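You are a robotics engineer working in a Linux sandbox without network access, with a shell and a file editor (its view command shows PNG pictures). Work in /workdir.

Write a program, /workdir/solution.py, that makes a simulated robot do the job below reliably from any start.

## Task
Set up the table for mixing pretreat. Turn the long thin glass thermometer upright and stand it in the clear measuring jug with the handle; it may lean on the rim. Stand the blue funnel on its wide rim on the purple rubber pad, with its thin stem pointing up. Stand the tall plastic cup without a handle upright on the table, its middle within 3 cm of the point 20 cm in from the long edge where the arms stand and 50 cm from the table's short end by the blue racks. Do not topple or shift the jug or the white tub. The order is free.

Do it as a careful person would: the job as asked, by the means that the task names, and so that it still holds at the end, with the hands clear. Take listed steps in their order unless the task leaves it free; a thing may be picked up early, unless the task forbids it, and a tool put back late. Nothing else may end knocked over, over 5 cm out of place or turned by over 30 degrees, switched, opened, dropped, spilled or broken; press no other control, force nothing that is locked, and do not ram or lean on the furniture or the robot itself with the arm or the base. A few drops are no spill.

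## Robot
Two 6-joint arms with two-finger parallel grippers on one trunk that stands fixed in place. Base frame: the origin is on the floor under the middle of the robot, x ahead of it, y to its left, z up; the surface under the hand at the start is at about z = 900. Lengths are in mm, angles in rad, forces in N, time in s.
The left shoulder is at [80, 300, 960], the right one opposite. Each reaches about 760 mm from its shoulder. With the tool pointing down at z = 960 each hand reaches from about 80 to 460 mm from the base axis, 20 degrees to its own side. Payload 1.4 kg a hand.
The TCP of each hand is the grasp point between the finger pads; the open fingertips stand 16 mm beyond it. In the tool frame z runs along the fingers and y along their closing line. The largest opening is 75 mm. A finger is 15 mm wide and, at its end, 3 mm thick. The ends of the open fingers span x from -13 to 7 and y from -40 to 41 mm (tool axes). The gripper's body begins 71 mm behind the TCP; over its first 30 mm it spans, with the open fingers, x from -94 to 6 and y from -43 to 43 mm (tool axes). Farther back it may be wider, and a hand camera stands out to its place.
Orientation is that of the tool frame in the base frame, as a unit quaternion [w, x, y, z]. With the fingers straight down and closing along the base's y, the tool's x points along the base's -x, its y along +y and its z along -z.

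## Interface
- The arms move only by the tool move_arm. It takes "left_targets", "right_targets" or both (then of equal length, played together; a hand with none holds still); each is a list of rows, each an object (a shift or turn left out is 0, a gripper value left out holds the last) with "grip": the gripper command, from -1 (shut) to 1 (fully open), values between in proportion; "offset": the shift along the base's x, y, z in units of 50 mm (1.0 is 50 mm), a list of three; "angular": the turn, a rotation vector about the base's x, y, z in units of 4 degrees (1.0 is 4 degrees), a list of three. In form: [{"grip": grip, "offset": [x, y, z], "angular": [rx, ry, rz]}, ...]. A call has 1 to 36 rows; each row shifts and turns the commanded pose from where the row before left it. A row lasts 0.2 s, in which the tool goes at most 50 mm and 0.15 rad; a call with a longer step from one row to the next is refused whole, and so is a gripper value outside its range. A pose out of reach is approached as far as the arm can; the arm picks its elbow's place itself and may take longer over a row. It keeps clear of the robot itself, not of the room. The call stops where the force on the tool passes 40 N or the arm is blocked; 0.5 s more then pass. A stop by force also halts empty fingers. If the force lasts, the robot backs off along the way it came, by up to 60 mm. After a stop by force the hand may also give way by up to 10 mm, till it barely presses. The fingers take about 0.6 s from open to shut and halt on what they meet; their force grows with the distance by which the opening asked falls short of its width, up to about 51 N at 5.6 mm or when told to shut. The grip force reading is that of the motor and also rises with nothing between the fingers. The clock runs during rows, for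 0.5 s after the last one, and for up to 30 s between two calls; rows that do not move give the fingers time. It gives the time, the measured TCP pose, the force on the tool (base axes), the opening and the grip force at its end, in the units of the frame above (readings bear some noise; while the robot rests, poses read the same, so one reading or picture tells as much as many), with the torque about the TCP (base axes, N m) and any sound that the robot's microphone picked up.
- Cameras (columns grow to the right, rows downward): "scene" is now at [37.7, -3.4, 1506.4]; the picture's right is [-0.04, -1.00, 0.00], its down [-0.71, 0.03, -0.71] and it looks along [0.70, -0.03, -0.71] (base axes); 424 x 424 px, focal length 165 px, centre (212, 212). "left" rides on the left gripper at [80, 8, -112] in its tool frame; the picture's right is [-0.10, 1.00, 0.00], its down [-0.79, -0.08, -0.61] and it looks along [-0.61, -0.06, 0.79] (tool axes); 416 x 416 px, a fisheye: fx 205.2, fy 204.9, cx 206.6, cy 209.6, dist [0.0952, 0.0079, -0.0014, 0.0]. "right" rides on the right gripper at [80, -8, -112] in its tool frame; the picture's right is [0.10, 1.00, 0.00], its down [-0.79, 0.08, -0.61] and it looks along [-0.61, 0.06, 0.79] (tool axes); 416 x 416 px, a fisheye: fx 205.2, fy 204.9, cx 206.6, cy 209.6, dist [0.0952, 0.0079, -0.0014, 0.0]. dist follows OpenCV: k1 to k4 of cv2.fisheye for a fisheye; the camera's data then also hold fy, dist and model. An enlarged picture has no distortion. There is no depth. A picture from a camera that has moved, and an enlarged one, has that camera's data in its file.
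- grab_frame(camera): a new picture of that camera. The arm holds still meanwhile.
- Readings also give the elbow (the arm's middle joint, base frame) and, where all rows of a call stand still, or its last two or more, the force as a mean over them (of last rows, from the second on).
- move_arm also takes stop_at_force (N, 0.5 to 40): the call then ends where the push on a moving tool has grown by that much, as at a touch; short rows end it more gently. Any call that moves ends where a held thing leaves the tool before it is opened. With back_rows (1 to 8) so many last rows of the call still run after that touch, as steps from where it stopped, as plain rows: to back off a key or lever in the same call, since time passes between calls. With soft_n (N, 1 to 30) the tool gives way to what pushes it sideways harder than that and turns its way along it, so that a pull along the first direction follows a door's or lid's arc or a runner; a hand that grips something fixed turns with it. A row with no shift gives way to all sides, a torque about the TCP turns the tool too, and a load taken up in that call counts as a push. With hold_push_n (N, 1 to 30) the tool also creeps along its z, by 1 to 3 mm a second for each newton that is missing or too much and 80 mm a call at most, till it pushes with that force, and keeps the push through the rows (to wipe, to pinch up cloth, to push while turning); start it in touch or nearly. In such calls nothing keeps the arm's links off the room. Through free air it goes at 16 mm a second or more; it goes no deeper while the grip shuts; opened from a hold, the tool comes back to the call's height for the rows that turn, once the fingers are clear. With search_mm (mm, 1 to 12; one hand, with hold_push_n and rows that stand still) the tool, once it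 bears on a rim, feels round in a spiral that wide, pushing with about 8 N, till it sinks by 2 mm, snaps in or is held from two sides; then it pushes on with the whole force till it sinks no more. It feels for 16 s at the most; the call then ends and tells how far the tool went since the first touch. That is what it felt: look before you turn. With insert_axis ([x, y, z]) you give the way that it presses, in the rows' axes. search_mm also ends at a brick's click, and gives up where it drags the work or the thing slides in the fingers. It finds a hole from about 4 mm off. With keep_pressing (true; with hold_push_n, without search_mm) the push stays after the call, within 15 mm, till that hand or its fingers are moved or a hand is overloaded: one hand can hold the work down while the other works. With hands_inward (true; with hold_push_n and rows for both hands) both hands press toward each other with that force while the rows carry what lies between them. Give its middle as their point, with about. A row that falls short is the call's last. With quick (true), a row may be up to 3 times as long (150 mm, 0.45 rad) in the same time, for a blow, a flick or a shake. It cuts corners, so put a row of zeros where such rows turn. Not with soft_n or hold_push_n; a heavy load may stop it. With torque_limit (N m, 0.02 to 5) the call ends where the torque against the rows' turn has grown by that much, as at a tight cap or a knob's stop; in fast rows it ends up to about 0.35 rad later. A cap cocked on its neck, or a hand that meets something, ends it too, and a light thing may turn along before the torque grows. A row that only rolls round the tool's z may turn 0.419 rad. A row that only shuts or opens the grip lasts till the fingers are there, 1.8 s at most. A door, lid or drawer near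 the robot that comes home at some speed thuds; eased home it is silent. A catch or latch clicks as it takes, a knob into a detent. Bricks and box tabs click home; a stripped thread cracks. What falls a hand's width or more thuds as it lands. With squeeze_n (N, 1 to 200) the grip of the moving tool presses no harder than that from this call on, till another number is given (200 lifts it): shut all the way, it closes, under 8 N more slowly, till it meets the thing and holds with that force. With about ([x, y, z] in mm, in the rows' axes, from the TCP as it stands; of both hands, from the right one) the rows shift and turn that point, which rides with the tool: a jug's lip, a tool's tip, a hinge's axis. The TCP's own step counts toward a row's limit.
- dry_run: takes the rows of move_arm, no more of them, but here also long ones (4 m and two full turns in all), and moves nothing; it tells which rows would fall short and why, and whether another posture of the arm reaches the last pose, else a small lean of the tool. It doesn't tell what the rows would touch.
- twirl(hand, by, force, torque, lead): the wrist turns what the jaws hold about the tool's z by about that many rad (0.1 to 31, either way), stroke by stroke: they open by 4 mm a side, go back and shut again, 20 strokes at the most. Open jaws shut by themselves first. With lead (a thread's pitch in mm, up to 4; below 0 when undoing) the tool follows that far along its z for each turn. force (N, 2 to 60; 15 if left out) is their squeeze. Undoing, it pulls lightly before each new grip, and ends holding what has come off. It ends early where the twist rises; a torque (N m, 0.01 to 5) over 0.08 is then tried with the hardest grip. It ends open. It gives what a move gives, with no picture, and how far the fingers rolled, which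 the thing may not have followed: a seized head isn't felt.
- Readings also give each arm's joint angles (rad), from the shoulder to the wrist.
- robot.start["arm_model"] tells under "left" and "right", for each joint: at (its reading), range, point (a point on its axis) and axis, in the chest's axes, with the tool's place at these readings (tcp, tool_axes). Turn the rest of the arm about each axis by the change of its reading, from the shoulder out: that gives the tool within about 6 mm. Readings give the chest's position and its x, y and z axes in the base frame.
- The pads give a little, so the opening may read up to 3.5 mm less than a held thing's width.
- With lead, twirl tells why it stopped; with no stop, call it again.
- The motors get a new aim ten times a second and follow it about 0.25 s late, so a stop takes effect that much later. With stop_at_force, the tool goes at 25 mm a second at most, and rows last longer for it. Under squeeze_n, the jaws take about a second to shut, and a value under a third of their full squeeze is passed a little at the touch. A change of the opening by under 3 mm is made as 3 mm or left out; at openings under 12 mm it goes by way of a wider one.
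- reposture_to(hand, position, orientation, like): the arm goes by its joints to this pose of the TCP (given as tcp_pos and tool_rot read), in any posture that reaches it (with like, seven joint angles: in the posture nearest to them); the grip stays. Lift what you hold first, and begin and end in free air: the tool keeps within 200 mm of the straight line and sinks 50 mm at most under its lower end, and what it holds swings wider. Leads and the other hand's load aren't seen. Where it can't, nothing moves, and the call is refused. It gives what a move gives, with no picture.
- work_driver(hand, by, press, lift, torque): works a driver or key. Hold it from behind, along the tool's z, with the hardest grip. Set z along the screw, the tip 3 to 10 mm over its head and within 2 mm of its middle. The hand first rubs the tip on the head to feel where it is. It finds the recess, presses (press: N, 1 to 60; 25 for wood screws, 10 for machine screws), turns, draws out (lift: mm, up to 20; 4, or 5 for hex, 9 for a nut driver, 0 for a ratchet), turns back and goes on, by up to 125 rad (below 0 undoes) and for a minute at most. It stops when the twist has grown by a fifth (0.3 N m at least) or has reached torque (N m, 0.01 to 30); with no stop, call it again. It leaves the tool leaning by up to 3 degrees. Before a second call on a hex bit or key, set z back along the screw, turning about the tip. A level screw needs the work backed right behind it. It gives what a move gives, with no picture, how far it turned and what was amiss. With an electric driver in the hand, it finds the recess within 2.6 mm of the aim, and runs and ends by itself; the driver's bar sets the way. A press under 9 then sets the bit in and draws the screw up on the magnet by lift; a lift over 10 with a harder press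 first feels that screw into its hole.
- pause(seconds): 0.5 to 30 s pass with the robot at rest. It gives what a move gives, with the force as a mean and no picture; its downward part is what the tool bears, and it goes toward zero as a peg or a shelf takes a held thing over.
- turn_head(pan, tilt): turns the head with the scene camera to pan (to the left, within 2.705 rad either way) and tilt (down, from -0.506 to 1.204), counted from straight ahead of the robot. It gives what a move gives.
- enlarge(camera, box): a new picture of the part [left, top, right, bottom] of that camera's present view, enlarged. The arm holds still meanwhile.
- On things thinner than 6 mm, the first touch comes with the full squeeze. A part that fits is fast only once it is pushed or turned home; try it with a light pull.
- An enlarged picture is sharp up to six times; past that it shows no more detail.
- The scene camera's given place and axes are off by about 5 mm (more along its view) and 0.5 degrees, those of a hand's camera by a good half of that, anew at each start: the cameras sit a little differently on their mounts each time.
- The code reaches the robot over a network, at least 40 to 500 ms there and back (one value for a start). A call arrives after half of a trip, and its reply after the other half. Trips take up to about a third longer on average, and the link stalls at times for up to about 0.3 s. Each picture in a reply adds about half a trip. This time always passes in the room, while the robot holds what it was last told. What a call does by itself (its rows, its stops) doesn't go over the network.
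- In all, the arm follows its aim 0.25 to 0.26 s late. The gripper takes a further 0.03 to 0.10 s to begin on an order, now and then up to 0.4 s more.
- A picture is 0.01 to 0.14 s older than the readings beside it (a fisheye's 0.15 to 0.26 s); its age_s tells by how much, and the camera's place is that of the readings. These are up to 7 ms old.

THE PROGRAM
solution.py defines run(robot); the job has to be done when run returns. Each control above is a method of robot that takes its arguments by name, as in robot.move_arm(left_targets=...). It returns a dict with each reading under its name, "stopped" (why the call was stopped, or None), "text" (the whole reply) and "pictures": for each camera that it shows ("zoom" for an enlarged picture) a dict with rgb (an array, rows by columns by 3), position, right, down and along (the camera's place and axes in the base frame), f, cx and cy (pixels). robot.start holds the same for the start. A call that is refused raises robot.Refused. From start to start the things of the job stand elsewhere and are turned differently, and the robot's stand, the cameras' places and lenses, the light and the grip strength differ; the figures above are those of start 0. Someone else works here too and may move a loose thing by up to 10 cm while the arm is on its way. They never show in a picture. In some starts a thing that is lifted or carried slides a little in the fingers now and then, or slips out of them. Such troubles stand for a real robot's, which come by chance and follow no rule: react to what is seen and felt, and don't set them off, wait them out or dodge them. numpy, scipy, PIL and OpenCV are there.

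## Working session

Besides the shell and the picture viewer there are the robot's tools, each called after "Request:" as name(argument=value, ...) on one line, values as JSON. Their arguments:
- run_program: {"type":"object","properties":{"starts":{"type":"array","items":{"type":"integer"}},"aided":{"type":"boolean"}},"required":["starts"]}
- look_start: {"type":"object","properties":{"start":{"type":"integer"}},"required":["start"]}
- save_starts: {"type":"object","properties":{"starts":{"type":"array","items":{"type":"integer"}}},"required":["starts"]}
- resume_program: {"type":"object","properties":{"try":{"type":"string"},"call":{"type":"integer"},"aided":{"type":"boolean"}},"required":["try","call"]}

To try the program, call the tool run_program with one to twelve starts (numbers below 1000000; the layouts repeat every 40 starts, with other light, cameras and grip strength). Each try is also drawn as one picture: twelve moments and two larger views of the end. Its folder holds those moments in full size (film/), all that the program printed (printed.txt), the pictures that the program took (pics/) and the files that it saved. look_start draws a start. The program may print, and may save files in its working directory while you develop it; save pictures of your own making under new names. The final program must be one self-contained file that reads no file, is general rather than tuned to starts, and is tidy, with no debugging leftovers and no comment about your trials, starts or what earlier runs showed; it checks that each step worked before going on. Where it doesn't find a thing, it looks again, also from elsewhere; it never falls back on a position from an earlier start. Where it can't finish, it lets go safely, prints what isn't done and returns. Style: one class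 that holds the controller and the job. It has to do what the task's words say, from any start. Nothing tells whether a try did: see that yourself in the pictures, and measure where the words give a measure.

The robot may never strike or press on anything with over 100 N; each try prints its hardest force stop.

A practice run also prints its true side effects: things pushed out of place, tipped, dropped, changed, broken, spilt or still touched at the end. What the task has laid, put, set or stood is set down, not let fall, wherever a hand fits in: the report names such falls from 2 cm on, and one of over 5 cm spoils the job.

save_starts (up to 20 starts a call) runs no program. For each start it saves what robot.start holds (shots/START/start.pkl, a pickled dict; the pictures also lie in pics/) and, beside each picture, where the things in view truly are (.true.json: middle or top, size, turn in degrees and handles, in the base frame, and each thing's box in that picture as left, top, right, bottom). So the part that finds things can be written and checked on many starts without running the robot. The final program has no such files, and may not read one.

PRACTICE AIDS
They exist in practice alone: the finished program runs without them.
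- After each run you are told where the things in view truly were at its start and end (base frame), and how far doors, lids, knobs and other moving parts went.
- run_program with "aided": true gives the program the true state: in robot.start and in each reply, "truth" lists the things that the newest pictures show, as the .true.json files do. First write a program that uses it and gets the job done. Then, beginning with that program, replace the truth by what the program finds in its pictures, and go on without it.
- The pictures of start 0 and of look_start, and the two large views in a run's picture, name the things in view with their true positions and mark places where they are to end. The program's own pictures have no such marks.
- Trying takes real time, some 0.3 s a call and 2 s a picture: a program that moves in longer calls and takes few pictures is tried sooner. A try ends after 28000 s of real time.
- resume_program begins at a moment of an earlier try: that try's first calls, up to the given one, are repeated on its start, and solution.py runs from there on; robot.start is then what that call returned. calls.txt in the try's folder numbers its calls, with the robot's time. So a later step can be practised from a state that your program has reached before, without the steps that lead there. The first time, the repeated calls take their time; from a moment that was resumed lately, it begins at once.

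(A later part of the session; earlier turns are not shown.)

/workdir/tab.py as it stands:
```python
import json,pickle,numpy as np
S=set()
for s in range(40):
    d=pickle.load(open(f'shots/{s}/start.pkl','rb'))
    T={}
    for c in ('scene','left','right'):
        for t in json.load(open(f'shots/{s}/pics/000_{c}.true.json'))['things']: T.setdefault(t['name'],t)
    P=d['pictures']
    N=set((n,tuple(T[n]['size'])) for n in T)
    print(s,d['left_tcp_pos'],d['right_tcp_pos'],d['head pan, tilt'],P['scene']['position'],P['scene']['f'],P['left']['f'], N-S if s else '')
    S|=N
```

View /workdir/sheet1.png

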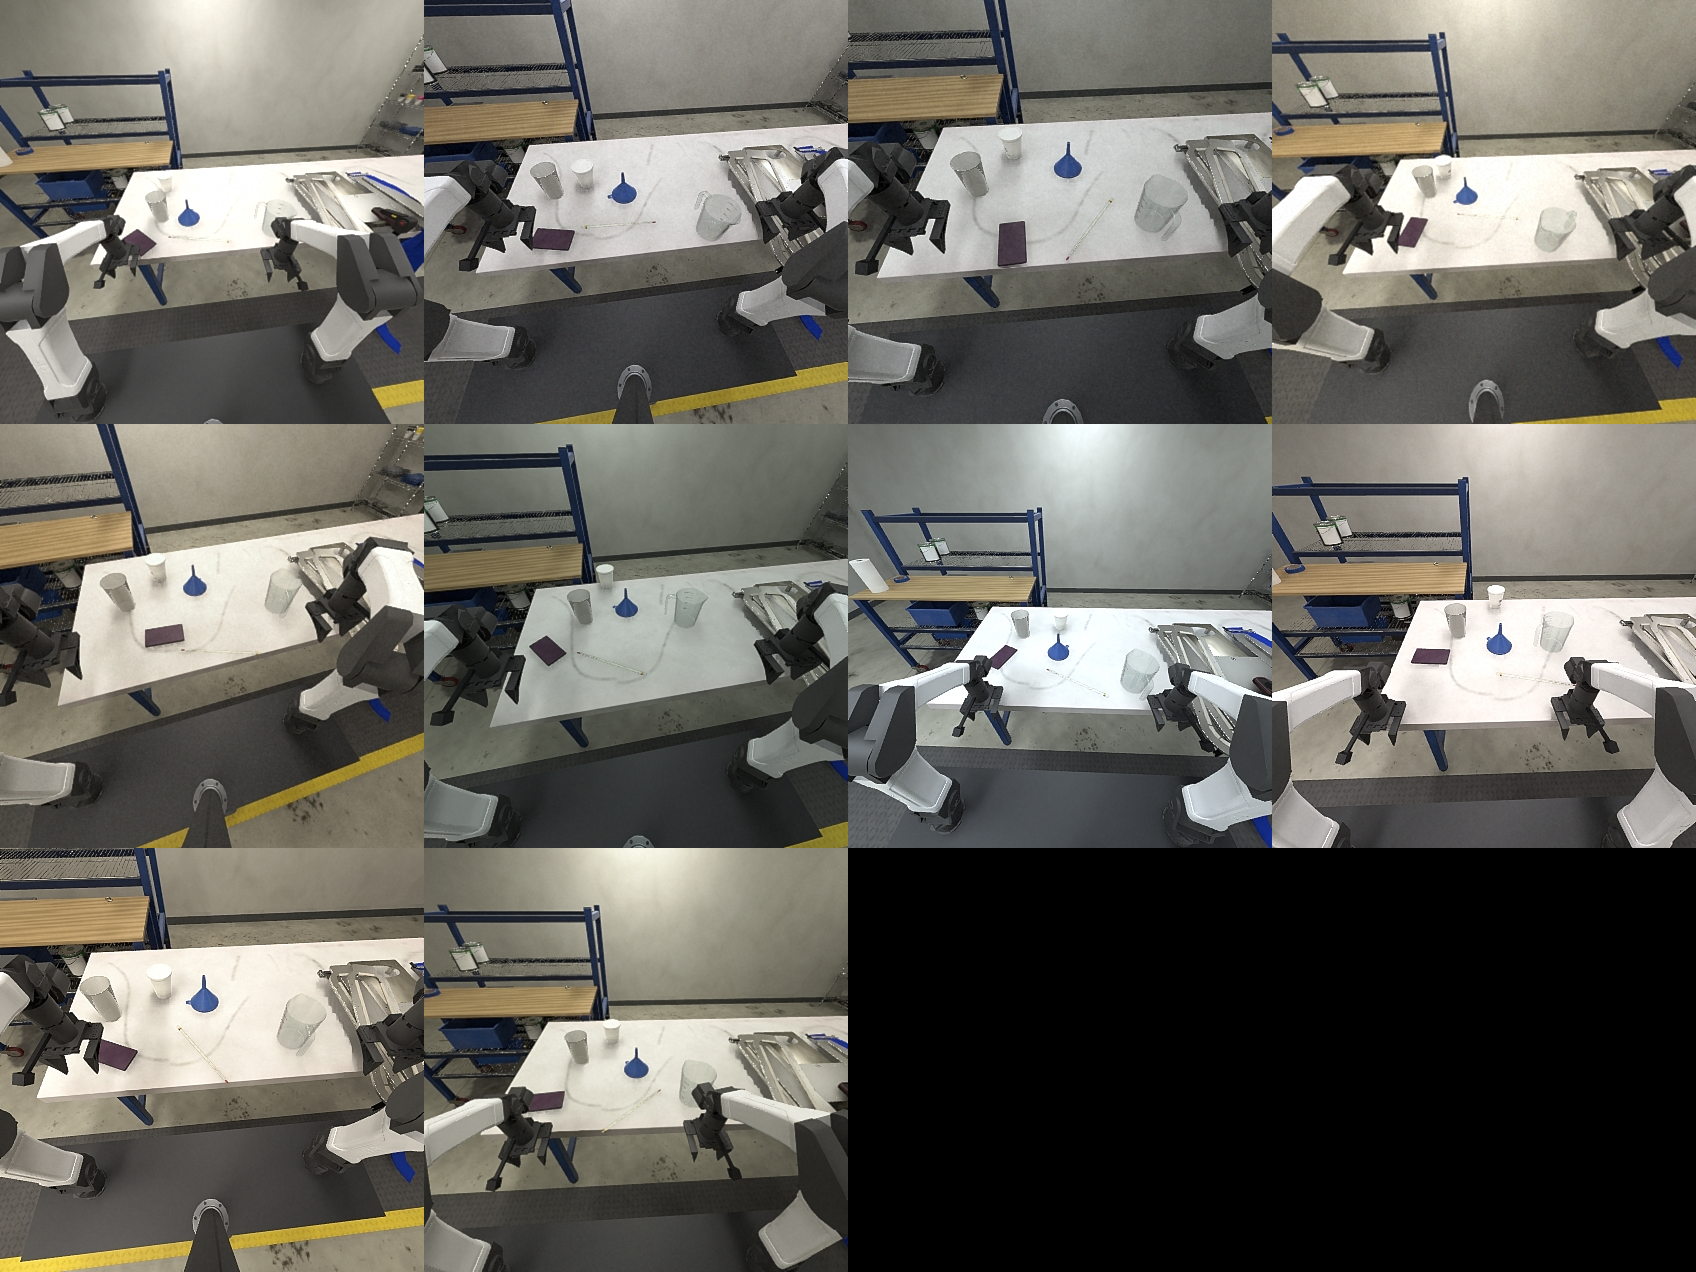

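```bash
cd /workdir; sed -i "s/tuple(T\[n\]\['size'\])/tuple(T[n].get('size',()))/" tab.py; python3 tab.py
```

```text
0 [305.6, 300.1, 1033.4] [237.2, -463.3, 1034.7] [-0.04, 0.787] [  37.7   -3.4 1506.4] 165.0 205.2 
1 [306.6, 300.7, 885.0] [308.0, -299.8, 884.5] [-0.091, 0.709] [  41.    -7.8 1513.1] 206.8 205.2 set()
2 [305.6, 300.3, 1033.0] [238.0, -461.0, 1033.8] [-0.279, 1.019] [  21.7  -19.3 1488.5] 178.7 205.2 set()
3 [305.3, 300.9, 1032.9] [237.1, -462.9, 1034.4] [0.089, 0.853] [  34.     7.2 1500.9] 198.6 205.2 {('clamp jaw', ())}
4 [306.2, 298.0, 1032.6] [236.7, -463.7, 1034.7] [-0.037, 1.028] [  23.8   -2.6 1487.8] 175.5 205.2 set()
5 [396.9, 300.5, 885.4] [305.0, -298.2, 884.3] [-0.253, 0.99] [  24.   -18.1 1490.6] 193.8 205.2 set()
6 [307.8, 302.8, 884.5] [397.1, -302.6, 884.4] [-0.126, 0.942] [  28.6   -9.4 1494.1] 178.7 205.2 set()
7 [305.3, 298.9, 884.0] [293.2, -377.3, 874.0] [-0.009, 0.826] [ 3.5800e+01 -7.0000e-01  1.5032e+03] 200.8 205.2 {('clamp trigger', ())}
8 [306.2, 298.4, 1033.3] [238.6, -462.1, 1034.2] [-0.056, 0.691] [  41.9   -4.9 1514.6] 165.6 205.2 set()
9 [308.2, 302.1, 885.2] [300.6, -245.5, 884.3] [-0.19, 0.918] [  29.3  -14.4 1495.9] 189.4 205.2 set()
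10 [394.6, 303.1, 888.4] [307.3, -299.9, 884.8] [-0.106, 0.738] [  39.5   -9.2 1510.5] 165.7 205.2 set()
11 [303.4, 301.3, 1031.7] [237.2, -462.9, 1034.6] [-0.127, 0.904] [  30.8   -9.8 1496.9] 179.1 205.2 {('lid', (96.0, 96.0, 10.0))}
12 [303.2, 300.0, 1032.5] [237.4, -463.0, 1034.3] [-0.086, 0.922] [  30.2   -6.5 1495.6] 216.9 205.2 set()
13 [305.6, 298.6, 1033.0] [238.8, -461.9, 1034.5] [-0.049, 0.838] [  35.1   -4.  1502.2] 166.4 205.2 set()
14 [305.8, 302.7, 1033.2] [237.9, -461.0, 1034.1] [-0.274, 0.958] [  25.5  -20.  1492.8] 183.7 205.2 set()
15 [305.8, 302.5, 1033.3] [236.9, -462.5, 1034.6] [-0.173, 0.813] [  35.2  -14.2 1504.2] 188.9 205.2 set()
16 [305.2, 299.9, 886.6] [291.3, -379.0, 884.6] [0.033, 0.688] [  44.7    3.  1512.8] 165.0 205.2 set()
17 [306.3, 298.1, 885.9] [307.6, -298.4, 884.8] [-0.031, 0.688] [  42.1   -2.7 1514.9] 199.8 205.2 set()
18 [305.9, 301.0, 1033.4] [238.5, -461.5, 1034.6] [-0.096, 1.016] [  24.2   -6.8 1488.6] 203.8 205.2 set()
19 [305.3, 301.7, 888.3] [298.4, -244.2, 884.0] [-0.044, 0.696] [  41.7   -3.9 1514.2] 193.3 205.2 set()
20 [305.8, 300.8, 885.0] [306.3, -302.3, 884.3] [-0.182, 0.963] [  26.7  -13.4 1492.4] 185.7 205.2 set()
21 [306.8, 299.7, 1033.3] [236.5, -463.4, 1035.0] [-0.072, 1.072] [  20.6   -4.8 1484.9] 176.8 205.2 set()
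22 [304.0, 300.2, 890.4] [306.6, -300.3, 884.7] [-0.129, 0.805] [  36.1  -10.6 1504.9] 174.6 205.2 set()
23 [305.8, 302.8, 1032.7] [237.8, -464.4, 1034.7] [-0.286, 0.812] [  33.2  -23.2 1504.3] 203.6 205.2 set()
24 [308.9, 298.0, 885.3] [307.3, -302.4, 884.5] [-0.037, 0.89] [  32.3   -2.8 1498.1] 177.3 205.2 set()
25 [305.8, 301.4, 1033.2] [237.3, -462.6, 1034.1] [-0.059, 0.941] [  29.2   -4.4 1494.1] 167.9 205.2 set()
26 [305.7, 298.7, 884.0] [301.1, -242.9, 884.8] [-0.161, 0.798] [  36.1  -13.3 1505.4] 193.3 205.2 set()
27 [305.8, 298.3, 1033.1] [238.5, -460.6, 1033.9] [-0.049, 0.899] [  31.8   -3.8 1497.4] 162.1 205.2 set()
28 [302.4, 297.7, 893.1] [306.6, -302.6, 884.6] [-0.082, 0.911] [  30.8   -6.3 1496.4] 165.9 205.2 set()
29 [397.8, 302.1, 885.0] [305.4, -302.1, 884.4] [-0.058, 0.682] [  42.3   -5.1 1515.5] 189.9 205.2 set()
30 [306.0, 300.9, 884.5] [306.9, -300.4, 884.6] [-0.056, 0.853] [  34.2   -4.5 1500.9] 218.9 205.2 set()
31 [306.3, 302.8, 1033.3] [238.2, -461.3, 1034.5] [-0.127, 1.061] [  21.    -8.6 1485.6] 164.7 205.2 set()
32 [306.7, 298.6, 885.6] [300.8, -243.6, 884.8] [-0.117, 0.834] [  34.8   -9.5 1502.5] 218.2 205.2 set()
33 [306.5, 301.0, 885.1] [305.6, -299.4, 884.4] [-0.049, 0.738] [  39.9   -4.2 1510.5] 174.3 205.2 set()
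34 [306.6, 302.0, 1033.4] [237.8, -460.8, 1033.9] [-0.11, 0.853] [  33.9   -8.8 1500.9] 183.0 205.2 set()
35 [236.3, 462.8, 1034.7] [237.9, -461.0, 1034.2] [-0.199, 0.864] [  32.2  -15.9 1500.1] 218.2 205.2 set()
36 [307.2, 297.8, 884.6] [305.2, -298.9, 884.4] [-0.154, 0.756] [  38.3  -13.1 1509.1] 194.5 205.2 set()
37 [306.0, 300.5, 885.6] [306.8, -300.3, 884.6] [-0.169, 0.757] [  37.9  -14.3 1508.8] 206.9 205.2 set()
38 [306.7, 300.1, 1032.2] [236.7, -462.4, 1034.2] [-0.131, 0.855] [  33.6  -10.5 1500.8] 173.7 205.2 set()
39 [303.2, 300.2, 1033.2] [237.2, -464.3, 1034.5] [-0.03, 0.773] [  38.4   -2.4 1507.6] 180.1 205.2 set()
```

```bash
mkdir -p /workdir/dev; cd /workdir; cat > dev/kin0.py <<'E'
import pickle,numpy as np
from scipy.spatial.transform import Rotation as Rot
np.set_printoptions(precision=2,suppress=True,linewidth=200)
for s in (0,1,5,7,35):
  d=pickle.load(open(f'shots/{s}/start.pkl','rb'))
  for h in ('left','right'):
    m=d['arm_model'][h]
    q=np.array(m['at']); P=np.array(m['point']); A=np.array(m['axis']); t=np.array(m['tcp']); R=np.array(m['tool_axes']).T
    z=np.array([0,0,0,0,0,np.pi/2,0])
    for i in range(7):
        if i==2: continue
        r=Rot.from_rotvec(A[i]/np.linalg.norm(A[i])*(z[i]-q[i])).as_matrix()
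        for j in range(i+1,7): P[j]=P[i]+r@(P[j]-P[i]); A[j]=r@A[j]
        t=P[i]+r@(t-P[i]); R=r@R
    print(s,h,P[[0,1,3,4,5,6]].ravel(),t)
    if s==0: print(A,R)
E
python3 dev/kin0.py; pip list 2>/dev/null | head -40; free -g
```

```text
0 left [ 60.   300.   -40.9   80.   300.01   0.    80.03 300.   264.    19.97 299.91 508.96 -19.56 300.02 583.    19.97 300.02 618.26] [ 63.96 299.98 749.3 ]
[[ 0.  0. -1.]
 [-0.  1.  0.]
 [ 0.  0.  0.]
 [-0.  1.  0.]
 [-0.  1.  0.]
 [-1. -0. -0.]
 [ 0. -0. -1.]] [[ 1. -0. -0.]
 [ 0.  1.  0.]
 [ 0. -0.  1.]]
0 right [  60.   -300.    -40.9    80.04 -299.96   -0.     80.04 -300.01  263.98   20.   -299.97  508.99  -19.47 -300.01  583.04   19.99 -300.02  618.3 ] [  64.   -299.97  749.33]
[[ 0.  0.  1.]
 [-0.  1.  0.]
 [ 0.  0.  0.]
 [-0.  1.  0.]
 [-0.  1. -0.]
 [ 1.  0. -0.]
 [ 0. -0.  1.]] [[ 1. -0.  0.]
 [ 0.  1. -0.]
 [-0.  0.  1.]]
1 left [ 60.   300.   -40.9   80.   299.98  -0.    80.05 299.92 263.98  20.03 299.96 508.94 -19.39 300.02 582.94  20.09 300.03 618.24] [ 64.05 299.94 749.23]
1 right [  60.   -300.    -40.9    80.   -300.01    0.     80.01 -300.    264.01   20.   -299.96  508.99  -19.46 -299.98  582.99   19.99 -299.97  618.3 ] [  64.   -300.    749.27]
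5 left [ 60.   300.   -40.9   80.   300.02   0.    80.06 299.97 263.99  20.05 299.96 508.92 -19.47 300.   582.96  20.07 299.99 618.22] [ 64.11 300.02 749.27]
5 right [  60.   -300.    -40.9    80.   -300.      0.     79.97 -299.98  264.01   19.92 -300.02  509.01  -19.63 -300.01  583.09   19.95 -299.98  618.31] [  63.85 -300.02  749.35]
7 left [ 60.   300.   -40.9   80.   300.     0.    79.98 299.99 264.04  19.99 299.97 509.07 -19.47 299.97 583.05  20.01 300.03 618.37] [ 64.02 299.97 749.41]
7 right [  60.   -300.    -40.9    80.01 -299.96    0.     80.05 -299.98  263.98   20.09 -299.95  508.9   -19.48 -300.02  582.86   20.06 -300.01  618.2 ] [  64.05 -300.02  749.17]
35 left [ 60.   300.   -40.9   80.04 299.95   0.    80.04 299.99 263.97  20.05 299.96 508.98 -19.41 300.03 582.91  20.1  300.03 618.28] [ 64.11 300.01 749.22]
35 right [  60.   -300.    -40.9    80.04 -299.95    0.     80.   -299.99  263.97   19.95 -299.95  508.99  -19.51 -300.01  583.02   19.93 -300.02  618.29] [  63.98 -300.03  749.31]
               total        used        free      shared  buff/cache   available
Mem:               3           0           3           0           0           3
Swap:              0           0           0
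```

```bash
cd /workdir; cat > dev/base.py <<'E'
import numpy as np, cv2, pickle
from scipy.spatial.transform import Rotation as Rot
np.set_printoptions(precision=2,suppress=True,linewidth=200)
SIDE={'left':1.0,'right':-1.0}
LO=np.array([-2.5,-1.536,0.035,-1.536,-1.536,-2.059]); HI=np.array([2.5,2.059,3.054,1.536,1.536,2.059])
def rx(a): c,s=np.cos(a),np.sin(a); return np.array([[1,0,0],[0,c,-s],[0,s,c]])
def ry(a): c,s=np.cos(a),np.sin(a); return np.array([[c,0,s],[0,1,0],[-s,0,c]])
def rz(a): c,s=np.cos(a),np.sin(a); return np.array([[c,-s,0],[s,c,0],[0,0,1]])
def fk(h,q,full=False):
    R=rz(q[0]); p=np.array([60,300*SIDE[h],960.])+R@[20,0,0]; P=[p]
    R=R@ry(q[1]); p=p+R@[0,0,264]; P.append(p)
    R=R@ry(q[2]); p=p+R@[-60,0,245]; P.append(p)
    R=R@ry(q[3]); p=p+R@[0,0,74]; P.append(p)
    R=R@rx(q[4])@rz(q[5]); p=p+R@[44,0,166.3]
    return (p,R,P) if full else (p,R)
def ik(h,p,R):
    w=np.asarray(p)-R@[44,0,166.3]-[60,300*SIDE[h],960]
    q0=np.arctan2(w[1],w[0]); M=rz(-q0)@R
    q4=-np.arcsin(np.clip(M[1,2],-1,1)); pitch=np.arctan2(M[0,2],M[2,2])
    if pitch<-np.pi/4: pitch+=2*np.pi
    q5=np.arctan2(M[1,0],M[1,1])
    r=np.hypot(w[0],w[1])-20-74*np.sin(pitch); z=w[2]-74*np.cos(pitch)
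    L=np.hypot(60,245); c=(r*r+z*z-264**2-L*L)/(2*264*L)
    if abs(c)>1: return None
    b=np.arccos(c); q1=np.arctan2(r,z)-np.arctan2(L*np.sin(b),264+L*np.cos(b)); q2=b+np.arctan2(60,245)
    q=np.array([q0,q1,q2,pitch-q1-q2,q4,q5])
    return q if (q>=LO).all() and (q<=HI).all() else None
def tool(yaw,tilt,roll=0):
    "yaw: heading; tilt: below horizontal; degrees"
    return rz(np.radians(yaw))@ry(np.radians(90+tilt))@rz(np.radians(roll))
def quat(q): return Rot.from_quat([q[1],q[2],q[3],q[0]]).as_matrix()
def joints(r,h):
    a=np.array(r[h+'_joint angles']); s=-SIDE[h]
    return np.array([s*a[0],a[1],a[3],a[4],s*(a[5]-np.pi/2),s*a[6]])
class Base:
    def __init__(s,robot):
        s.r=robot; s.last=robot.start; s.cmd={h:s.pose(h) for h in SIDE}; s.log=[]
    def pose(s,h): return np.array(s.last[h+'_tcp_pos']),quat(s.last[h+'_tool_rot'])
    def rows(s,start,path):
        p,R=start; out=[]
        for p1,R1 in path:
            out.append({'offset':list((p1-p)/50),'angular':list(Rot.from_matrix(R1@R.T).as_rotvec(degrees=True)/4)}); p,R=p1,R1
        return out
    def line(s,a,b,step=40,ang=0.12,n=None):
        rv=Rot.from_matrix(b[1]@a[1].T).as_rotvec()
        n=n or max(1,int(np.ceil(max(np.linalg.norm(b[0]-a[0])/step,np.linalg.norm(rv)/ang))))
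        return [(a[0]+(b[0]-a[0])*k/n,Rot.from_rotvec(rv*k/n).as_matrix()@a[1]) for k in range(1,n+1)]
    def go(s,h,p,R=None,step=40,grip=None,frm='cmd',**kw):
        a=s.cmd[h] if frm=='cmd' else s.pose(h); b=(np.array(p,float),a[1] if R is None else R)
        rows=s.rows(a,s.line(a,b,step))
        if grip is not None: rows[0]['grip']=grip
        for i in range(0,len(rows),36):
            s.last=s.r.move_arm(**{h+'_targets':rows[i:i+36]},**kw)
        s.cmd[h]=b; s.show(h,b)
    def grip(s,h,g,**kw):
        s.last=s.r.move_arm(**{h+'_targets':[{'grip':g}]},**kw); s.show(h,s.cmd[h])
    def show(s,h,b):
        p,R=s.pose(h)
        print(h,'t',s.last['clock'],'want',b[0],'err',p-b[0],Rot.from_matrix(R@b[1].T).as_rotvec(degrees=True),'F',s.last[h+'_contact_force'],'w',s.last[h+'_width'],s.last[h+'_gripper_force'],s.last['stopped'],list(s.last.get('pictures',{})))
    def zoom(s,p,half,cam='scene'):
        c=s.scene; d=np.array(p)-c['position']; z=d@c['along']
        u=c['cx']+c['f']*(d@c['right'])/z; v=c['cy']+c['f']*(d@c['down'])/z; r=max(c['f']*half/z,36)
        box=[int(u-r),int(v-r),int(u+r),int(v+r)]
        o=s.r.enlarge(camera=cam,box=box); print(box,{k:(v if k!='rgb' else v.shape) for k,v in o['pictures']['zoom'].items()}); return o
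E
cat dev/base.py > solution.py; cat >> solution.py <<'E'
def run(robot):
    b=Base(robot)
    T={t['name']:t for t in robot.start['truth']} if isinstance(robot.start['truth'],list) else robot.start['truth']
    print(type(robot.start['truth']), list(T))
    for h in SIDE:
        p,R=b.cmd[h]; b.go(h,[p[0],p[1],1100])
    print(b.last['text']); print(list(b.last))
    for h in SIDE:
        y=70*SIDE[h]
        b.go(h,np.array([60,300*SIDE[h],1100])+rz(np.radians(y))@[220,0,0],tool(y,90))
    o=robot.grab_frame(camera='scene'); print(o['text']); b.scene=o['pictures']['scene']
    for n,half in (('plastic cup',100),('funnel',100),('measuring jug',120),('lab thermometer',180),('white ink tub',80),('rubber pad',100)):
        b.zoom(T[n]['centre'],half)
    o=b.zoom([600,0,900],550); print(o['text'])
    # hand views
    h='left'
    b.go(h,[400,250,1150],tool(0,60))
    b.go(h,[450,150,1100],tool(-90+20,5)); b.zoom([450,220,1100],150)
    b.grip(h,-1); b.zoom([450,220,1100],150); robot.grab_frame(camera='left')
    b.grip(h,1)
    b.go(h,[450,150,1100],tool(-70,5,90)); b.zoom([450,220,1100],150)
    b.go(h,[500,376,1050],tool(10,20)); robot.grab_frame(camera='left')
    o=robot.enlarge(camera='left',box=[108,58,308,258]); print({k:(v if k!='rgb' else v.shape) for k,v in o['pictures']['zoom'].items()})
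    print(robot.dry_run(left_targets=[{'offset':[8,0,0]}])['text'])
    for k in range(3):
        b.last=robot.move_arm(left_targets=[{'offset':[0,0,0]}]); b.show(h,b.cmd[h])
    b.last=robot.pause(seconds=1); b.show(h,b.cmd[h])
    o=robot.turn_head(pan=0.3,tilt=0.9); print(o['text'],list(o.get('pictures',{})))
E
```

```text
(no output)
```

Request:
run_program(starts=[0], aided=true)

```text
start 0: the program ran to its end; ended at 42 s after 30 calls; force stops 0; side effects: none; picture: runs/004_start0/film.png
truly, at the start (base frame, mm): lab thermometer middle [449.0, -94.0, 905.0], turned -45.0 degrees; measuring jug middle [621.0, -336.0, 972.0], turned -3.0 degrees; funnel middle [686.0, -15.0, 962.0], turned -116.0 degrees; rubber pad middle [500.0, 301.0, 906.0], turned 146.0 degrees; plastic cup middle [677.0, 376.0, 970.0], turned -126.0 degrees; white table far end top [680.0, -20.0, 900.0], turned 0.0 degrees; white ink tub middle [963.0, 170.0, 954.0], turned -148.0 degrees; sleeve hoop middle [427.0, -604.0, 989.0], turned -16.0 degrees; sleeve hoop middle [443.0, -610.0, 974.0], turned 0.0 degrees; bar clamp middle [322.0, -804.0, 791.0], turned 0.0 degrees; sleeve platen middle [473.0, -809.0, 941.0], turned 0.0 degrees
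truly, at the end (base frame, mm): lab thermometer middle [449.0, -94.0, 905.0], turned -45.0 degrees; measuring jug middle [621.0, -336.0, 972.0], turned -3.0 degrees; funnel middle [686.0, -15.0, 962.0], turned -116.0 degrees; rubber pad middle [500.0, 301.0, 906.0], turned 146.0 degrees; plastic cup middle [677.0, 376.0, 970.0], turned -126.0 degrees; white table far end top [680.0, -20.0, 900.0], turned 0.0 degrees; white ink tub middle [963.0, 170.0, 954.0], turned -148.0 degrees; sleeve hoop middle [427.0, -604.0, 989.0], turned -16.0 degrees; sleeve hoop middle [443.0, -610.0, 974.0], turned 0.0 degrees; bar clamp middle [322.0, -804.0, 791.0], turned 0.0 degrees; clamp jaw middle [259.0, -804.0, 774.0], slid to 0.5 (shut 0.0, open -105.0); sleeve platen middle [473.0, -809.0, 941.0], turned 0.0 degrees
truly, parts that move: clamp jaw slides from 0 (shut) to -105 (open) mm: 0.5 at the start, 0.5 to 0.5 on the way, 0.5 at the end
.0 39.6 None []
[99, 169, 186, 255] {'position': array([  37.7,   -3.4, 1506.4]), 'right': array([-0.04, -1.  ,  0.  ]), 'down': array([-0.71,  0.03, -0.71]), 'along': array([ 0.7 , -0.03, -0.71]), 'f': 804.3, 'cx': 550.7, 'cy': 212.0, 'age_s': 0.047, 'rgb': (424, 424, 3)}
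left t 24.2 want [ 450.  150. 1100.] err [ -1.7   0.3 -62.8] [ 0.13 -0.34  0.11] F [-1.6, -0.2, 0.5] w 74.7 0.0 None []
left t 27.9 want [ 450.  150. 1100.] err [  0.    1.7 -61.5] [-0.1  -0.24  0.05] F [0.3, 1.8, 1.1] w 74.7 0.0 None []
[99, 169, 186, 255] {'position': array([  37.7,   -3.4, 1506.4]), 'right': array([-0.04, -1.  ,  0.  ]), 'down': array([-0.71,  0.03, -0.71]), 'along': array([ 0.7 , -0.03, -0.71]), 'f': 804.3, 'cx': 550.7, 'cy': 212.0, 'age_s': 0.036, 'rgb': (424, 424, 3)}
left t 33.1 want [ 500.  376. 1050.] err [ -3.1  -1.5 -63.4] [ 0.43 -0.12 -0.61] F [-4.7, -2.3, -3.4] w 74.7 0.0 None []
{'position': array([364.8, 361.4, 948.5]), 'right': array([-0.13,  0.99,  0.1 ]), 'down': array([-0.29, -0.13,  0.95]), 'along': array([0.95, 0.09, 0.3 ]), 'f': 346.4, 'cx': 204.4, 'cy': 321.8, 'age_s': 0.217, 'rgb': (416, 416, 3)}
left hand would fall short: row 1 (row 1: the arm is stretched; short by 117.0 mm and 0.0 rad; no clear posture reaches the last pose from here)
left t 35.8 want [ 500.  376. 1050.] err [ -3.2  -1.2 -63.5] [ 0.45 -0.02 -0.44] F [-2.9, -1.6, -1.2] w 74.7 0.0 None []
left t 36.9 want [ 500.  376. 1050.] err [ -3.1  -1.1 -63.4] [ 0.45 -0.02 -0.44] F [-3.5, -1.3, -0.9] w 74.7 0.0 None []
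left t 38.0 want [ 500.  376. 1050.] err [ -3.1  -1.  -63.4] [ 0.45 -0.02 -0.44] F [-2.9, -0.3, -0.9] w 74.7 0.0 None []
left t 39.9 want [ 500.  376. 1050.] err [ -3.   -1.  -63.3] [ 0.46 -0.11 -0.45] F [-3.2, -0.5, 0.2] w 74.7 0.1 None []
clock: 41.6
left_tcp_pos: [497.0, 375.0, 986.8]
left_tool_rot: [0.573, -0.066, 0.816, 0.051]
left_contact_force: [-2.7, -0.9, -0.2]
left_torque: [0.07, -0.03, -0.08]
left_width: 74.7
left_gripper_force: 0.1
left_joint angles: [-0.171, -0.049, 0.0, 2.328, -0.363, 1.569, -0.009]
left_elbow: [67.0, 301.0, 1224.0]
right_tcp_pos: [135.2, -506.2, 1034.8]
right_tool_rot: [0.001, 0.572, 0.821, -0.005]
right_contact_force: [0.3, -1.1, 0.5]
right_torque: [0.03, 0.02, 0.05]
right_width: 75.0
right_gripper_force: 0.1
right_joint angles: [-1.216, -0.019, 0.0, 1.625, 1.529, 1.578, 0.0]
right_elbow: [65.1, -313.8, 1224.1]
chest position: [-0.1, -0.0, 960.1]
chest axes: [[1.0, 0.0, 0.0], [0.0, 1.0, 0.0], [0.0, 0.0, 1.0]]
head pan, tilt: [0.302, 0.901] []
```

```bash
cd /workdir; cut -c1-260 runs/004_start0/printed.txt | grep -v "^left_\|^right_\|^chest" | head -60; ls runs/004_start0 runs/004_start0/pics; cat runs/004_start0/calls.txt | cut -c1-200 | head
```

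```text
<class 'list'> ['lab thermometer', 'measuring jug', 'funnel', 'rubber pad', 'plastic cup', 'white table far end', 'white ink tub', 'sleeve hoop', 'bar clamp', 'sleeve platen']
left t 0.9 want [ 305.6  300.1 1100. ] err [  0.    0.2 -66.6] [0. 0. 0.] F [-1.0, 0.1, 0.8] w 75.0 0.0 None []
right t 2.0 want [ 237.2 -463.3 1100. ] err [ -0.1   0.2 -65.2] [0.11 0.12 0.11] F [-1.1, 1.0, -1.6] w 75.0 0.1 None []
clock: 2.0
right hand out of reach, approached as far as the arm can: row 1 (row 1: joint 4 at its end (1 is at the shoulder); short by 31.0 mm and 0.0 rad)
right joints allow a turn about the tool's z of: [2.618, -1.047]
head pan, tilt: [-0.04, 0.787]
['stopped', 'text', 'clock', 'left_tcp_pos', 'left_tool_rot', 'left_contact_force', 'left_torque', 'left_width', 'left_gripper_force', 'left_joint angles', 'left_elbow', 'right_tcp_pos', 'right_tool_rot', 'right_contact_force', 'right_torque', 'right_width', '
left t 5.2 want [ 135.24  506.73 1100.  ] err [ -1.34  -0.93 -66.  ] [-0.07  0.09 -0.36] F [-0.1, -5.0, -3.6] w 75.0 0.1 None []
right t 8.3 want [ 135.24 -506.73 1100.  ] err [  0.26   0.13 -64.9 ] [-0.6   0.14  0.36] F [0.2, 0.2, 0.0] w 75.0 0.0 None []
taken
[94, 163, 166, 235] {'position': array([  37.7,   -3.4, 1506.4]), 'right': array([-0.04, -1.  ,  0.  ]), 'down': array([-0.71,  0.03, -0.71]), 'along': array([ 0.7 , -0.03, -0.71]), 'f': 971.8, 'cx': 694.9, 'cy': 288.6, 'age_s': 0.023, 'rgb': (424, 424, 3)}
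[173, 161, 245, 233] {'position': array([  37.7,   -3.4, 1506.4]), 'right': array([-0.04, -1.  ,  0.  ]), 'down': array([-0.71,  0.03, -0.71]), 'along': array([ 0.7 , -0.03, -0.71]), 'f': 971.8, 'cx': 229.7, 'cy': 300.3, 'age_s': 0.048, 'rgb': (424, 424, 3)}
[239, 166, 311, 238] {'position': array([  37.7,   -3.4, 1506.4]), 'right': array([-0.04, -1.  ,  0.  ]), 'down': array([-0.71,  0.03, -0.71]), 'along': array([ 0.7 , -0.03, -0.71]), 'f': 971.8, 'cx': -159.0, 'cy': 270.9, 'age_s': 0.041, 'rgb': (424, 424, 3)}
[187, 200, 270, 283] {'position': array([  37.7,   -3.4, 1506.4]), 'right': array([-0.04, -1.  ,  0.  ]), 'down': array([-0.71,  0.03, -0.71]), 'along': array([ 0.7 , -0.03, -0.71]), 'f': 843.0, 'cx': 127.7, 'cy': 61.3, 'age_s': 0.02, 'rgb': (424, 424, 3)}
[142, 134, 214, 206] {'position': array([  37.7,   -3.4, 1506.4]), 'right': array([-0.04, -1.  ,  0.  ]), 'down': array([-0.71,  0.03, -0.71]), 'along': array([ 0.7 , -0.03, -0.71]), 'f': 971.8, 'cx': 412.2, 'cy': 459.3, 'age_s': 0.042, 'rgb': (424, 424, 3)}
[104, 199, 176, 271] {'position': array([  37.7,   -3.4, 1506.4]), 'right': array([-0.04, -1.  ,  0.  ]), 'down': array([-0.71,  0.03, -0.71]), 'along': array([ 0.7 , -0.03, -0.71]), 'f': 971.8, 'cx': 636.0, 'cy': 76.6, 'age_s': 0.044, 'rgb': (424, 424, 3)}
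[96, 108, 316, 327] {'position': array([  37.7,   -3.4, 1506.4]), 'right': array([-0.04, -1.  ,  0.  ]), 'down': array([-0.71,  0.03, -0.71]), 'along': array([ 0.7 , -0.03, -0.71]), 'f': 318.1, 'cx': 223.6, 'cy': 201.4, 'age_s': 0.027, 'rgb': (424, 424, 3)}
1.93 times; it has an f, cx and cy of its own
left t 16.0 want [ 400.  250. 1150.] err [ -2.6   1.6 -67.1] [-0.56  0.45  0.32] F [-6.1, 1.2, -5.3] w 75.0 0.0 None []
left t 19.5 want [ 450.  150. 1100.] err [ -0.4   0.4 -60. ] [ 0.2  -0.79  0.09] F [-0.8, -0.4, 2.1] w 75.0 0.2 None []
[99, 169, 186, 255] {'position': array([  37.7,   -3.4, 1506.4]), 'right': array([-0.04, -1.  ,  0.  ]), 'down': array([-0.71,  0.03, -0.71]), 'along': array([ 0.7 , -0.03, -0.71]), 'f': 804.3, 'cx': 550.7, 'cy': 212.0, 'age_s': 0.021, 'rgb': (424, 424, 3)}
left t 21.5 want [ 450.  150. 1100.] err [ -1.7   0.3 -62.7] [ 0.13 -0.34  0.11] F [-1.5, -0.3, 0.8] w 0.0 39.6 None []
[99, 169, 186, 255] {'position': array([  37.7,   -3.4, 1506.4]), 'right': array([-0.04, -1.  ,  0.  ]), 'down': array([-0.71,  0.03, -0.71]), 'along': array([ 0.7 , -0.03, -0.71]), 'f': 804.3, 'cx': 550.7, 'cy': 212.0, 'age_s': 0.047, 'rgb': (424, 424, 3)}
left t 24.2 want [ 450.  150. 1100.] err [ -1.7   0.3 -62.8] [ 0.13 -0.34  0.11] F [-1.6, -0.2, 0.5] w 74.7 0.0 None []
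left t 27.9 want [ 450.  150. 1100.] err [  0.    1.7 -61.5] [-0.1  -0.24  0.05] F [0.3, 1.8, 1.1] w 74.7 0.0 None []
[99, 169, 186, 255] {'position': array([  37.7,   -3.4, 1506.4]), 'right': array([-0.04, -1.  ,  0.  ]), 'down': array([-0.71,  0.03, -0.71]), 'along': array([ 0.7 , -0.03, -0.71]), 'f': 804.3, 'cx': 550.7, 'cy': 212.0, 'age_s': 0.036, 'rgb': (424, 424, 3)}
left t 33.1 want [ 500.  376. 1050.] err [ -3.1  -1.5 -63.4] [ 0.43 -0.12 -0.61] F [-4.7, -2.3, -3.4] w 74.7 0.0 None []
{'position': array([364.8, 361.4, 948.5]), 'right': array([-0.13,  0.99,  0.1 ]), 'down': array([-0.29, -0.13,  0.95]), 'along': array([0.95, 0.09, 0.3 ]), 'f': 346.4, 'cx': 204.4, 'cy': 321.8, 'age_s': 0.217, 'rgb': (416, 416, 3)}
left hand would fall short: row 1 (row 1: the arm is stretched; short by 117.0 mm and 0.0 rad; no clear posture reaches the last pose from here)
left t 35.8 want [ 500.  376. 1050.] err [ -3.2  -1.2 -63.5] [ 0.45 -0.02 -0.44] F [-2.9, -1.6, -1.2] w 74.7 0.0 None []
left t 36.9 want [ 500.  376. 1050.] err [ -3.1  -1.1 -63.4] [ 0.45 -0.02 -0.44] F [-3.5, -1.3, -0.9] w 74.7 0.0 None []
left t 38.0 want [ 500.  376. 1050.] err [ -3.1  -1.  -63.4] [ 0.45 -0.02 -0.44] F [-2.9, -0.3, -0.9] w 74.7 0.0 None []
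left t 39.9 want [ 500.  376. 1050.] err [ -3.   -1.  -63.3] [ 0.46 -0.11 -0.45] F [-3.2, -0.5, 0.2] w 74.7 0.1 None []
clock: 41.6
head pan, tilt: [0.302, 0.901] []
runs/004_start0:
calls.txt
film
film.png
pics
printed.txt
solution.py

runs/004_start0/pics:
000_left.json
000_left.png
000_right.json
000_right.png
000_scene.json
000_scene.png
006_scene.json
006_scene.png
007_zoom.json
007_zoom.png
008_zoom.json
008_zoom.png
009_zoom.json
009_zoom.png
010_zoom.json
010_zoom.png
011_zoom.json
011_zoom.png
012_zoom.json
012_zoom.png
013_zoom.json
013_zoom.png
017_zoom.json
017_zoom.png
020_zoom.json
020_zoom.png
021_left.json
021_left.png
025_zoom.json
025_zoom.png
028_left.json
028_left.png
029_zoom.json
029_zoom.png
1 0.9 s move_arm
2 2.0 s move_arm
3 5.2 s move_arm
4 8.3 s move_arm
5 8.7 s grab_frame
6 9.3 s enlarge
7 9.8 s enlarge
8 10.4 s enlarge
9 11.0 s enlarge
10 11.6 s enlarge
```

View /workdir/runs/004_start0/film.png

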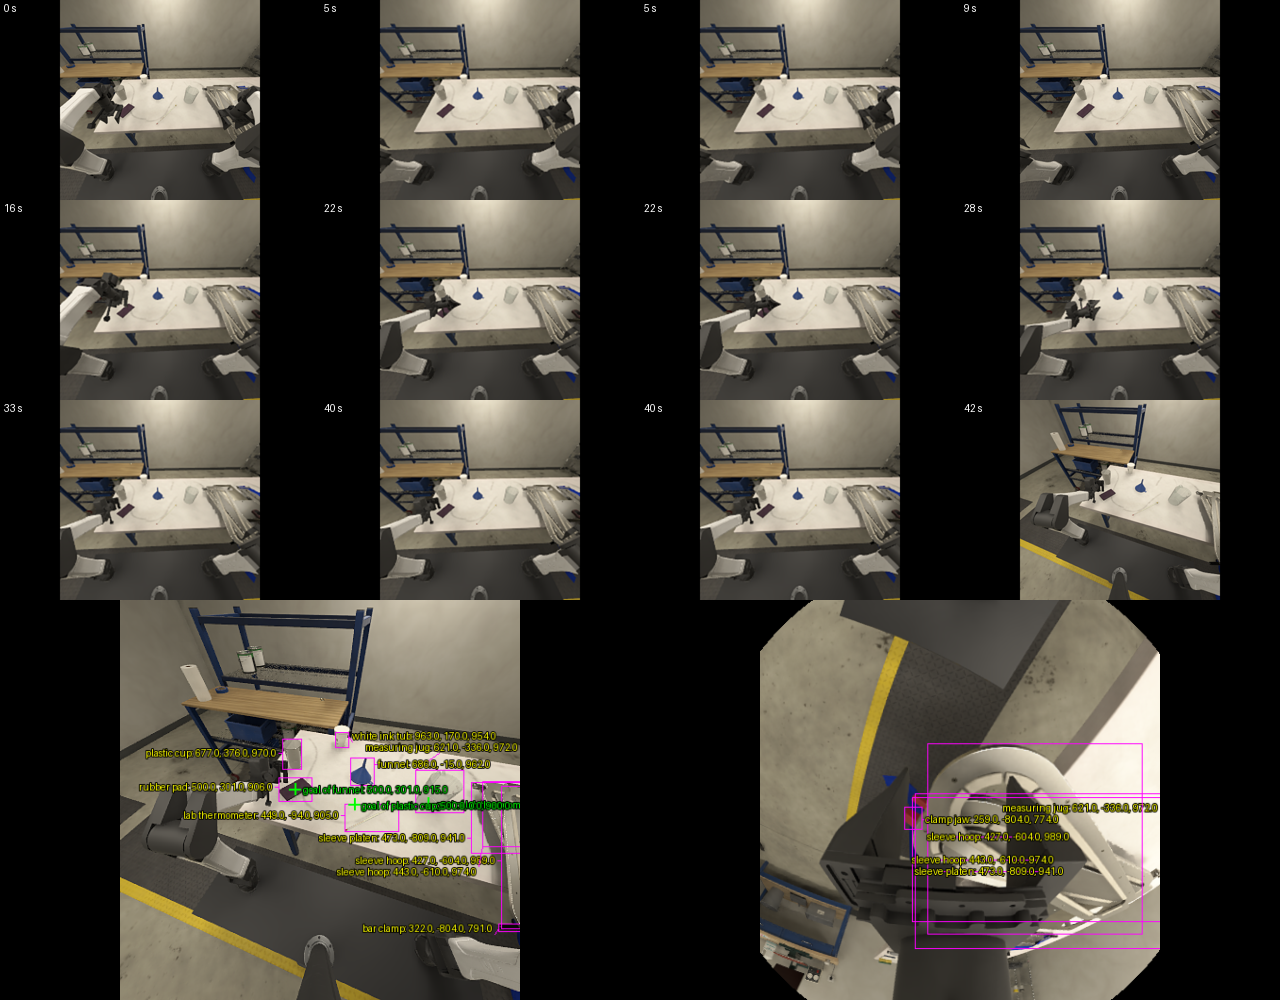

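```bash
cd /workdir; cat > dev/mont.py <<'E'
import sys
from PIL import Image, ImageDraw
out=sys.argv[1]; cols=int(sys.argv[2]); sz=int(sys.argv[3]); fs=sys.argv[4:]
W=Image.new('RGB',(sz*cols,sz*((len(fs)+cols-1)//cols)))
for i,f in enumerate(fs):
    im=Image.open(f).convert('RGB'); k=sz/max(im.size); im=im.resize((int(im.size[0]*k),int(im.size[1]*k)),Image.LANCZOS)
    ImageDraw.Draw(im).text((3,3),f.replace('runs/','').replace('pics/','')[-34:],fill=(255,0,0))
    W.paste(im,(sz*(i%cols),sz*(i//cols)))
W.save(out)
E
cd runs/004_start0/pics; python3 ../../../dev/mont.py /workdir/m.png 4 424 007_zoom.png 008_zoom.png 009_zoom.png 010_zoom.png 011_zoom.png 012_zoom.png 013_zoom.png 017_zoom.png 020_zoom.png 025_zoom.png 028_left.png 029_zoom.png
```

```text
(no output)
```

View /workdir/m.png

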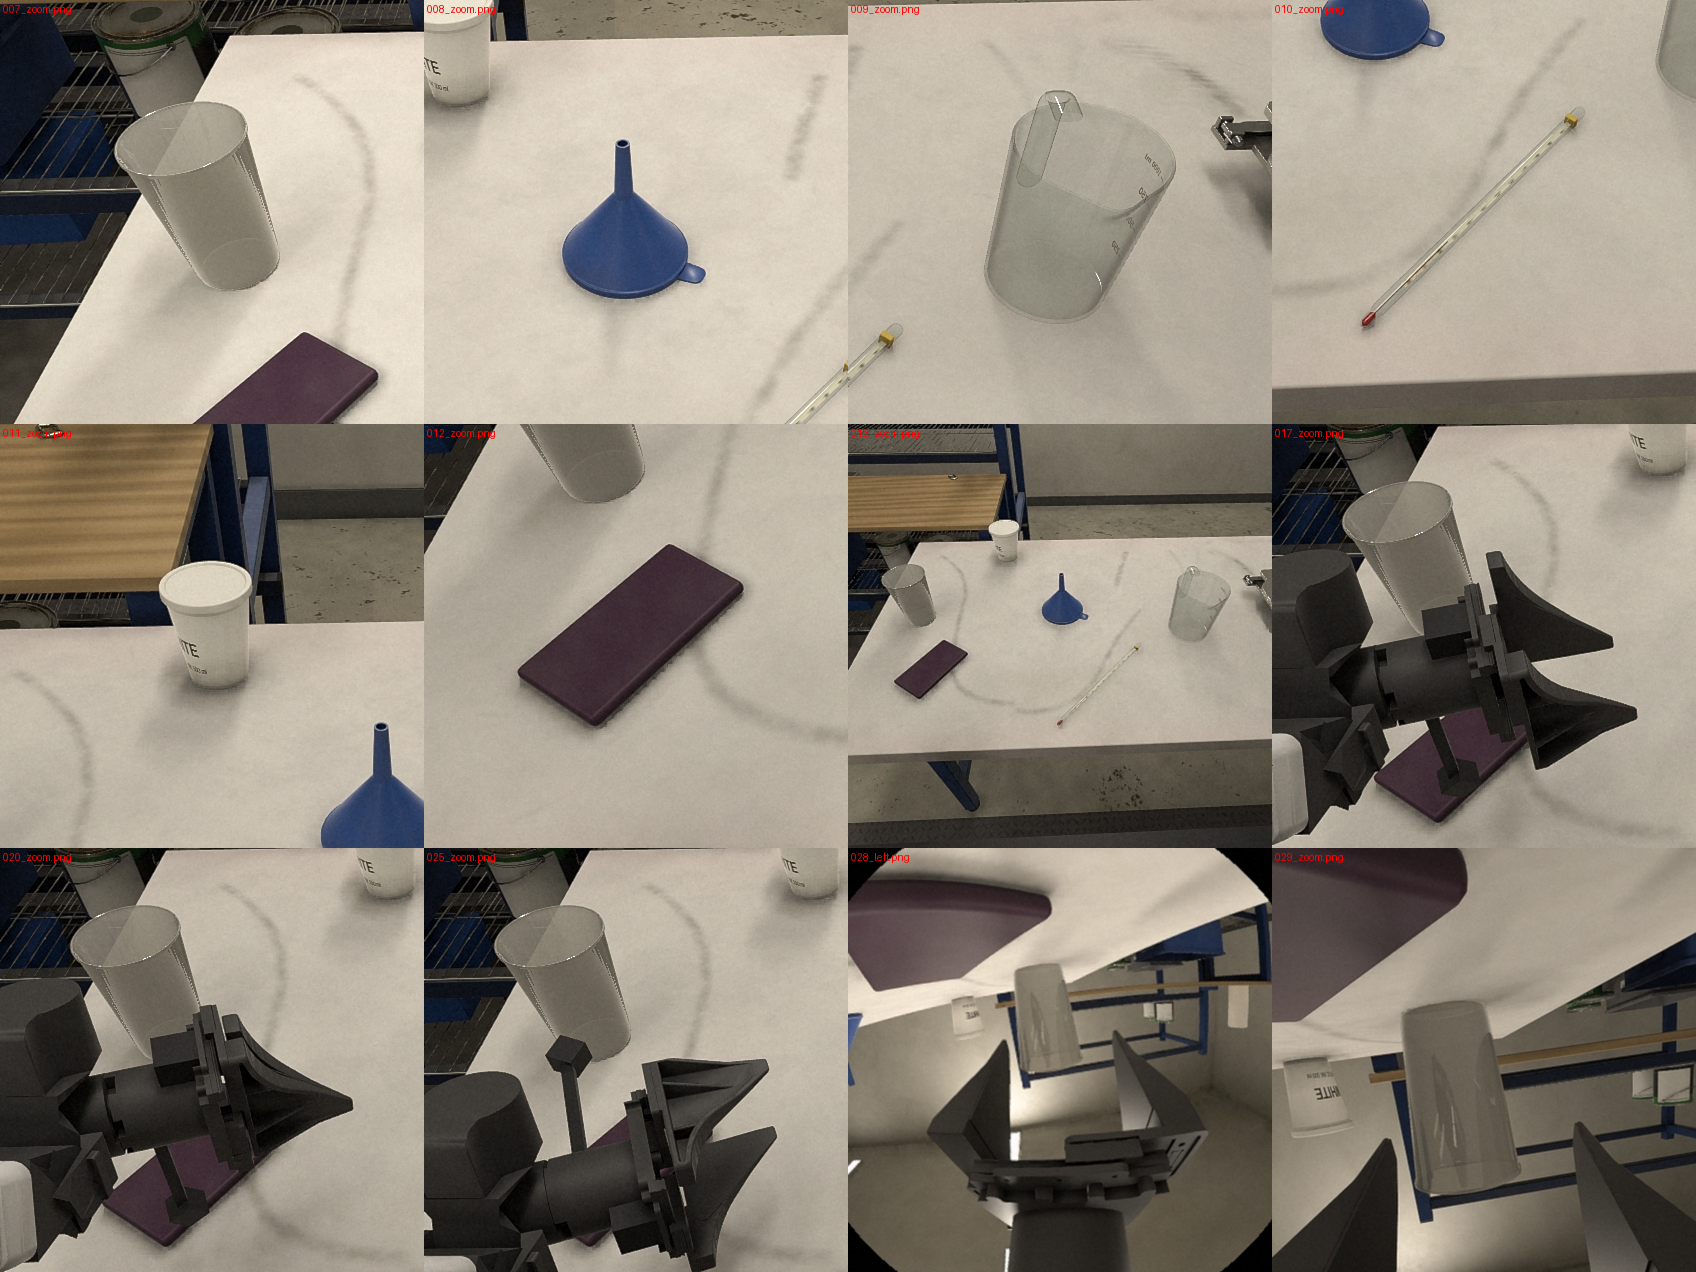

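```bash
cd /workdir; cat runs/004_start0/pics/007_zoom.json; echo; cat > dev/vis.py <<'E'
import numpy as np, json, cv2
from PIL import Image
def load(f):
    c=json.load(open(f[:-4]+'.json')); c={k:(np.array(v,float) if isinstance(v,list) else v) for k,v in c.items()}
    c['rgb']=np.array(Image.open(f).convert('RGB')); return c
def axes(c): return np.array([c['right'],c['down'],c['along']])
def proj(c,P):
    d=(np.asarray(P,float)-c['position'])@axes(c).T
    if c.get('model')=='fisheye':
        r=np.hypot(d[...,0],d[...,1]); t=np.arctan2(r,d[...,2]); k=c['dist']
        s=t*(1+k[0]*t**2+k[1]*t**4+k[2]*t**6+k[3]*t**8)/np.maximum(r,1e-9)
        return np.stack([c['cx']+c['f']*s*d[...,0],c['cy']+c['fy']*s*d[...,1]],-1)
    return np.stack([c['cx']+c['f']*d[...,0]/d[...,2],c['cy']+c['f']*d[...,1]/d[...,2]],-1)
def ray(c,uv):
    uv=np.asarray(uv,float); x=(uv[...,0]-c['cx'])/c['f']; y=(uv[...,1]-c['cy'])/c.get('fy',c['f'])
    if c.get('model')=='fisheye':
        td=np.hypot(x,y); t=td.copy(); k=c['dist']
        for _ in range(8): t=td/(1+k[0]*t**2+k[1]*t**4+k[2]*t**6)
        s=np.sin(t)/np.maximum(td,1e-9); d=np.stack([x*s,y*s,np.cos(t)],-1)
    else: d=np.stack([x,y,np.ones_like(x)],-1)
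    d=d@axes(c); return d/np.linalg.norm(d,axis=-1,keepdims=True)
def ground(c,uv,z=900):
    d=ray(c,uv); return c['position']+d*((z-c['position'][2])/d[...,2])[...,None]
def circle(x,y,z,r,n=60):
    a=np.linspace(0,2*np.pi,n); return np.stack([x+r*np.cos(a),y+r*np.sin(a),np.full(n,z)],-1)
def draw(c,curves,k=2,col=(255,0,0),im=None):
    if im is None: im=cv2.resize(c['rgb'],None,fx=k,fy=k,interpolation=cv2.INTER_CUBIC)
    for P in curves:
        cv2.polylines(im,[np.round((proj(c,P)*k-0.5)*16).astype(np.int32)],False,col,1,cv2.LINE_AA,4)
    return im
E
cat > dev/t1.py <<'E'
from vis import *
d='/workdir/runs/004_start0/pics/'
o=[]
c=load(d+'007_zoom.png'); o.append(draw(c,[circle(677,376,1040,48),circle(677,376,900,35)]))
c=load(d+'008_zoom.png'); x,y=686-10*np.cos(np.radians(-116)),-15-10*np.sin(np.radians(-116)); o.append(draw(c,[circle(x,y,900,57.5),circle(x,y,1025,5),circle(x,y,975,8)]))
c=load(d+'009_zoom.png'); o.append(draw(c,[circle(606,-335,1045,60),circle(606,-335,900,52)]))
c=load(d+'010_zoom.png'); u=np.array([1,-1,0])*.7071; o.append(draw(c,[np.array([449,-94,905])+np.outer([-150,150],u)]))
Image.fromarray(np.vstack([np.hstack(o[:2]),np.hstack(o[2:])])).save('/workdir/m.png')
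E
cd dev; python3 t1.py
```

```text
{"position": [37.7, -3.4, 1506.4], "right": [-0.0407, -0.9992, 0.0], "down": [-0.7082, 0.0288, -0.7055], "along": [0.7049, -0.0287, -0.7087], "f": 971.8, "cx": 694.9, "cy": 288.6, "age_s": 0.023}
```

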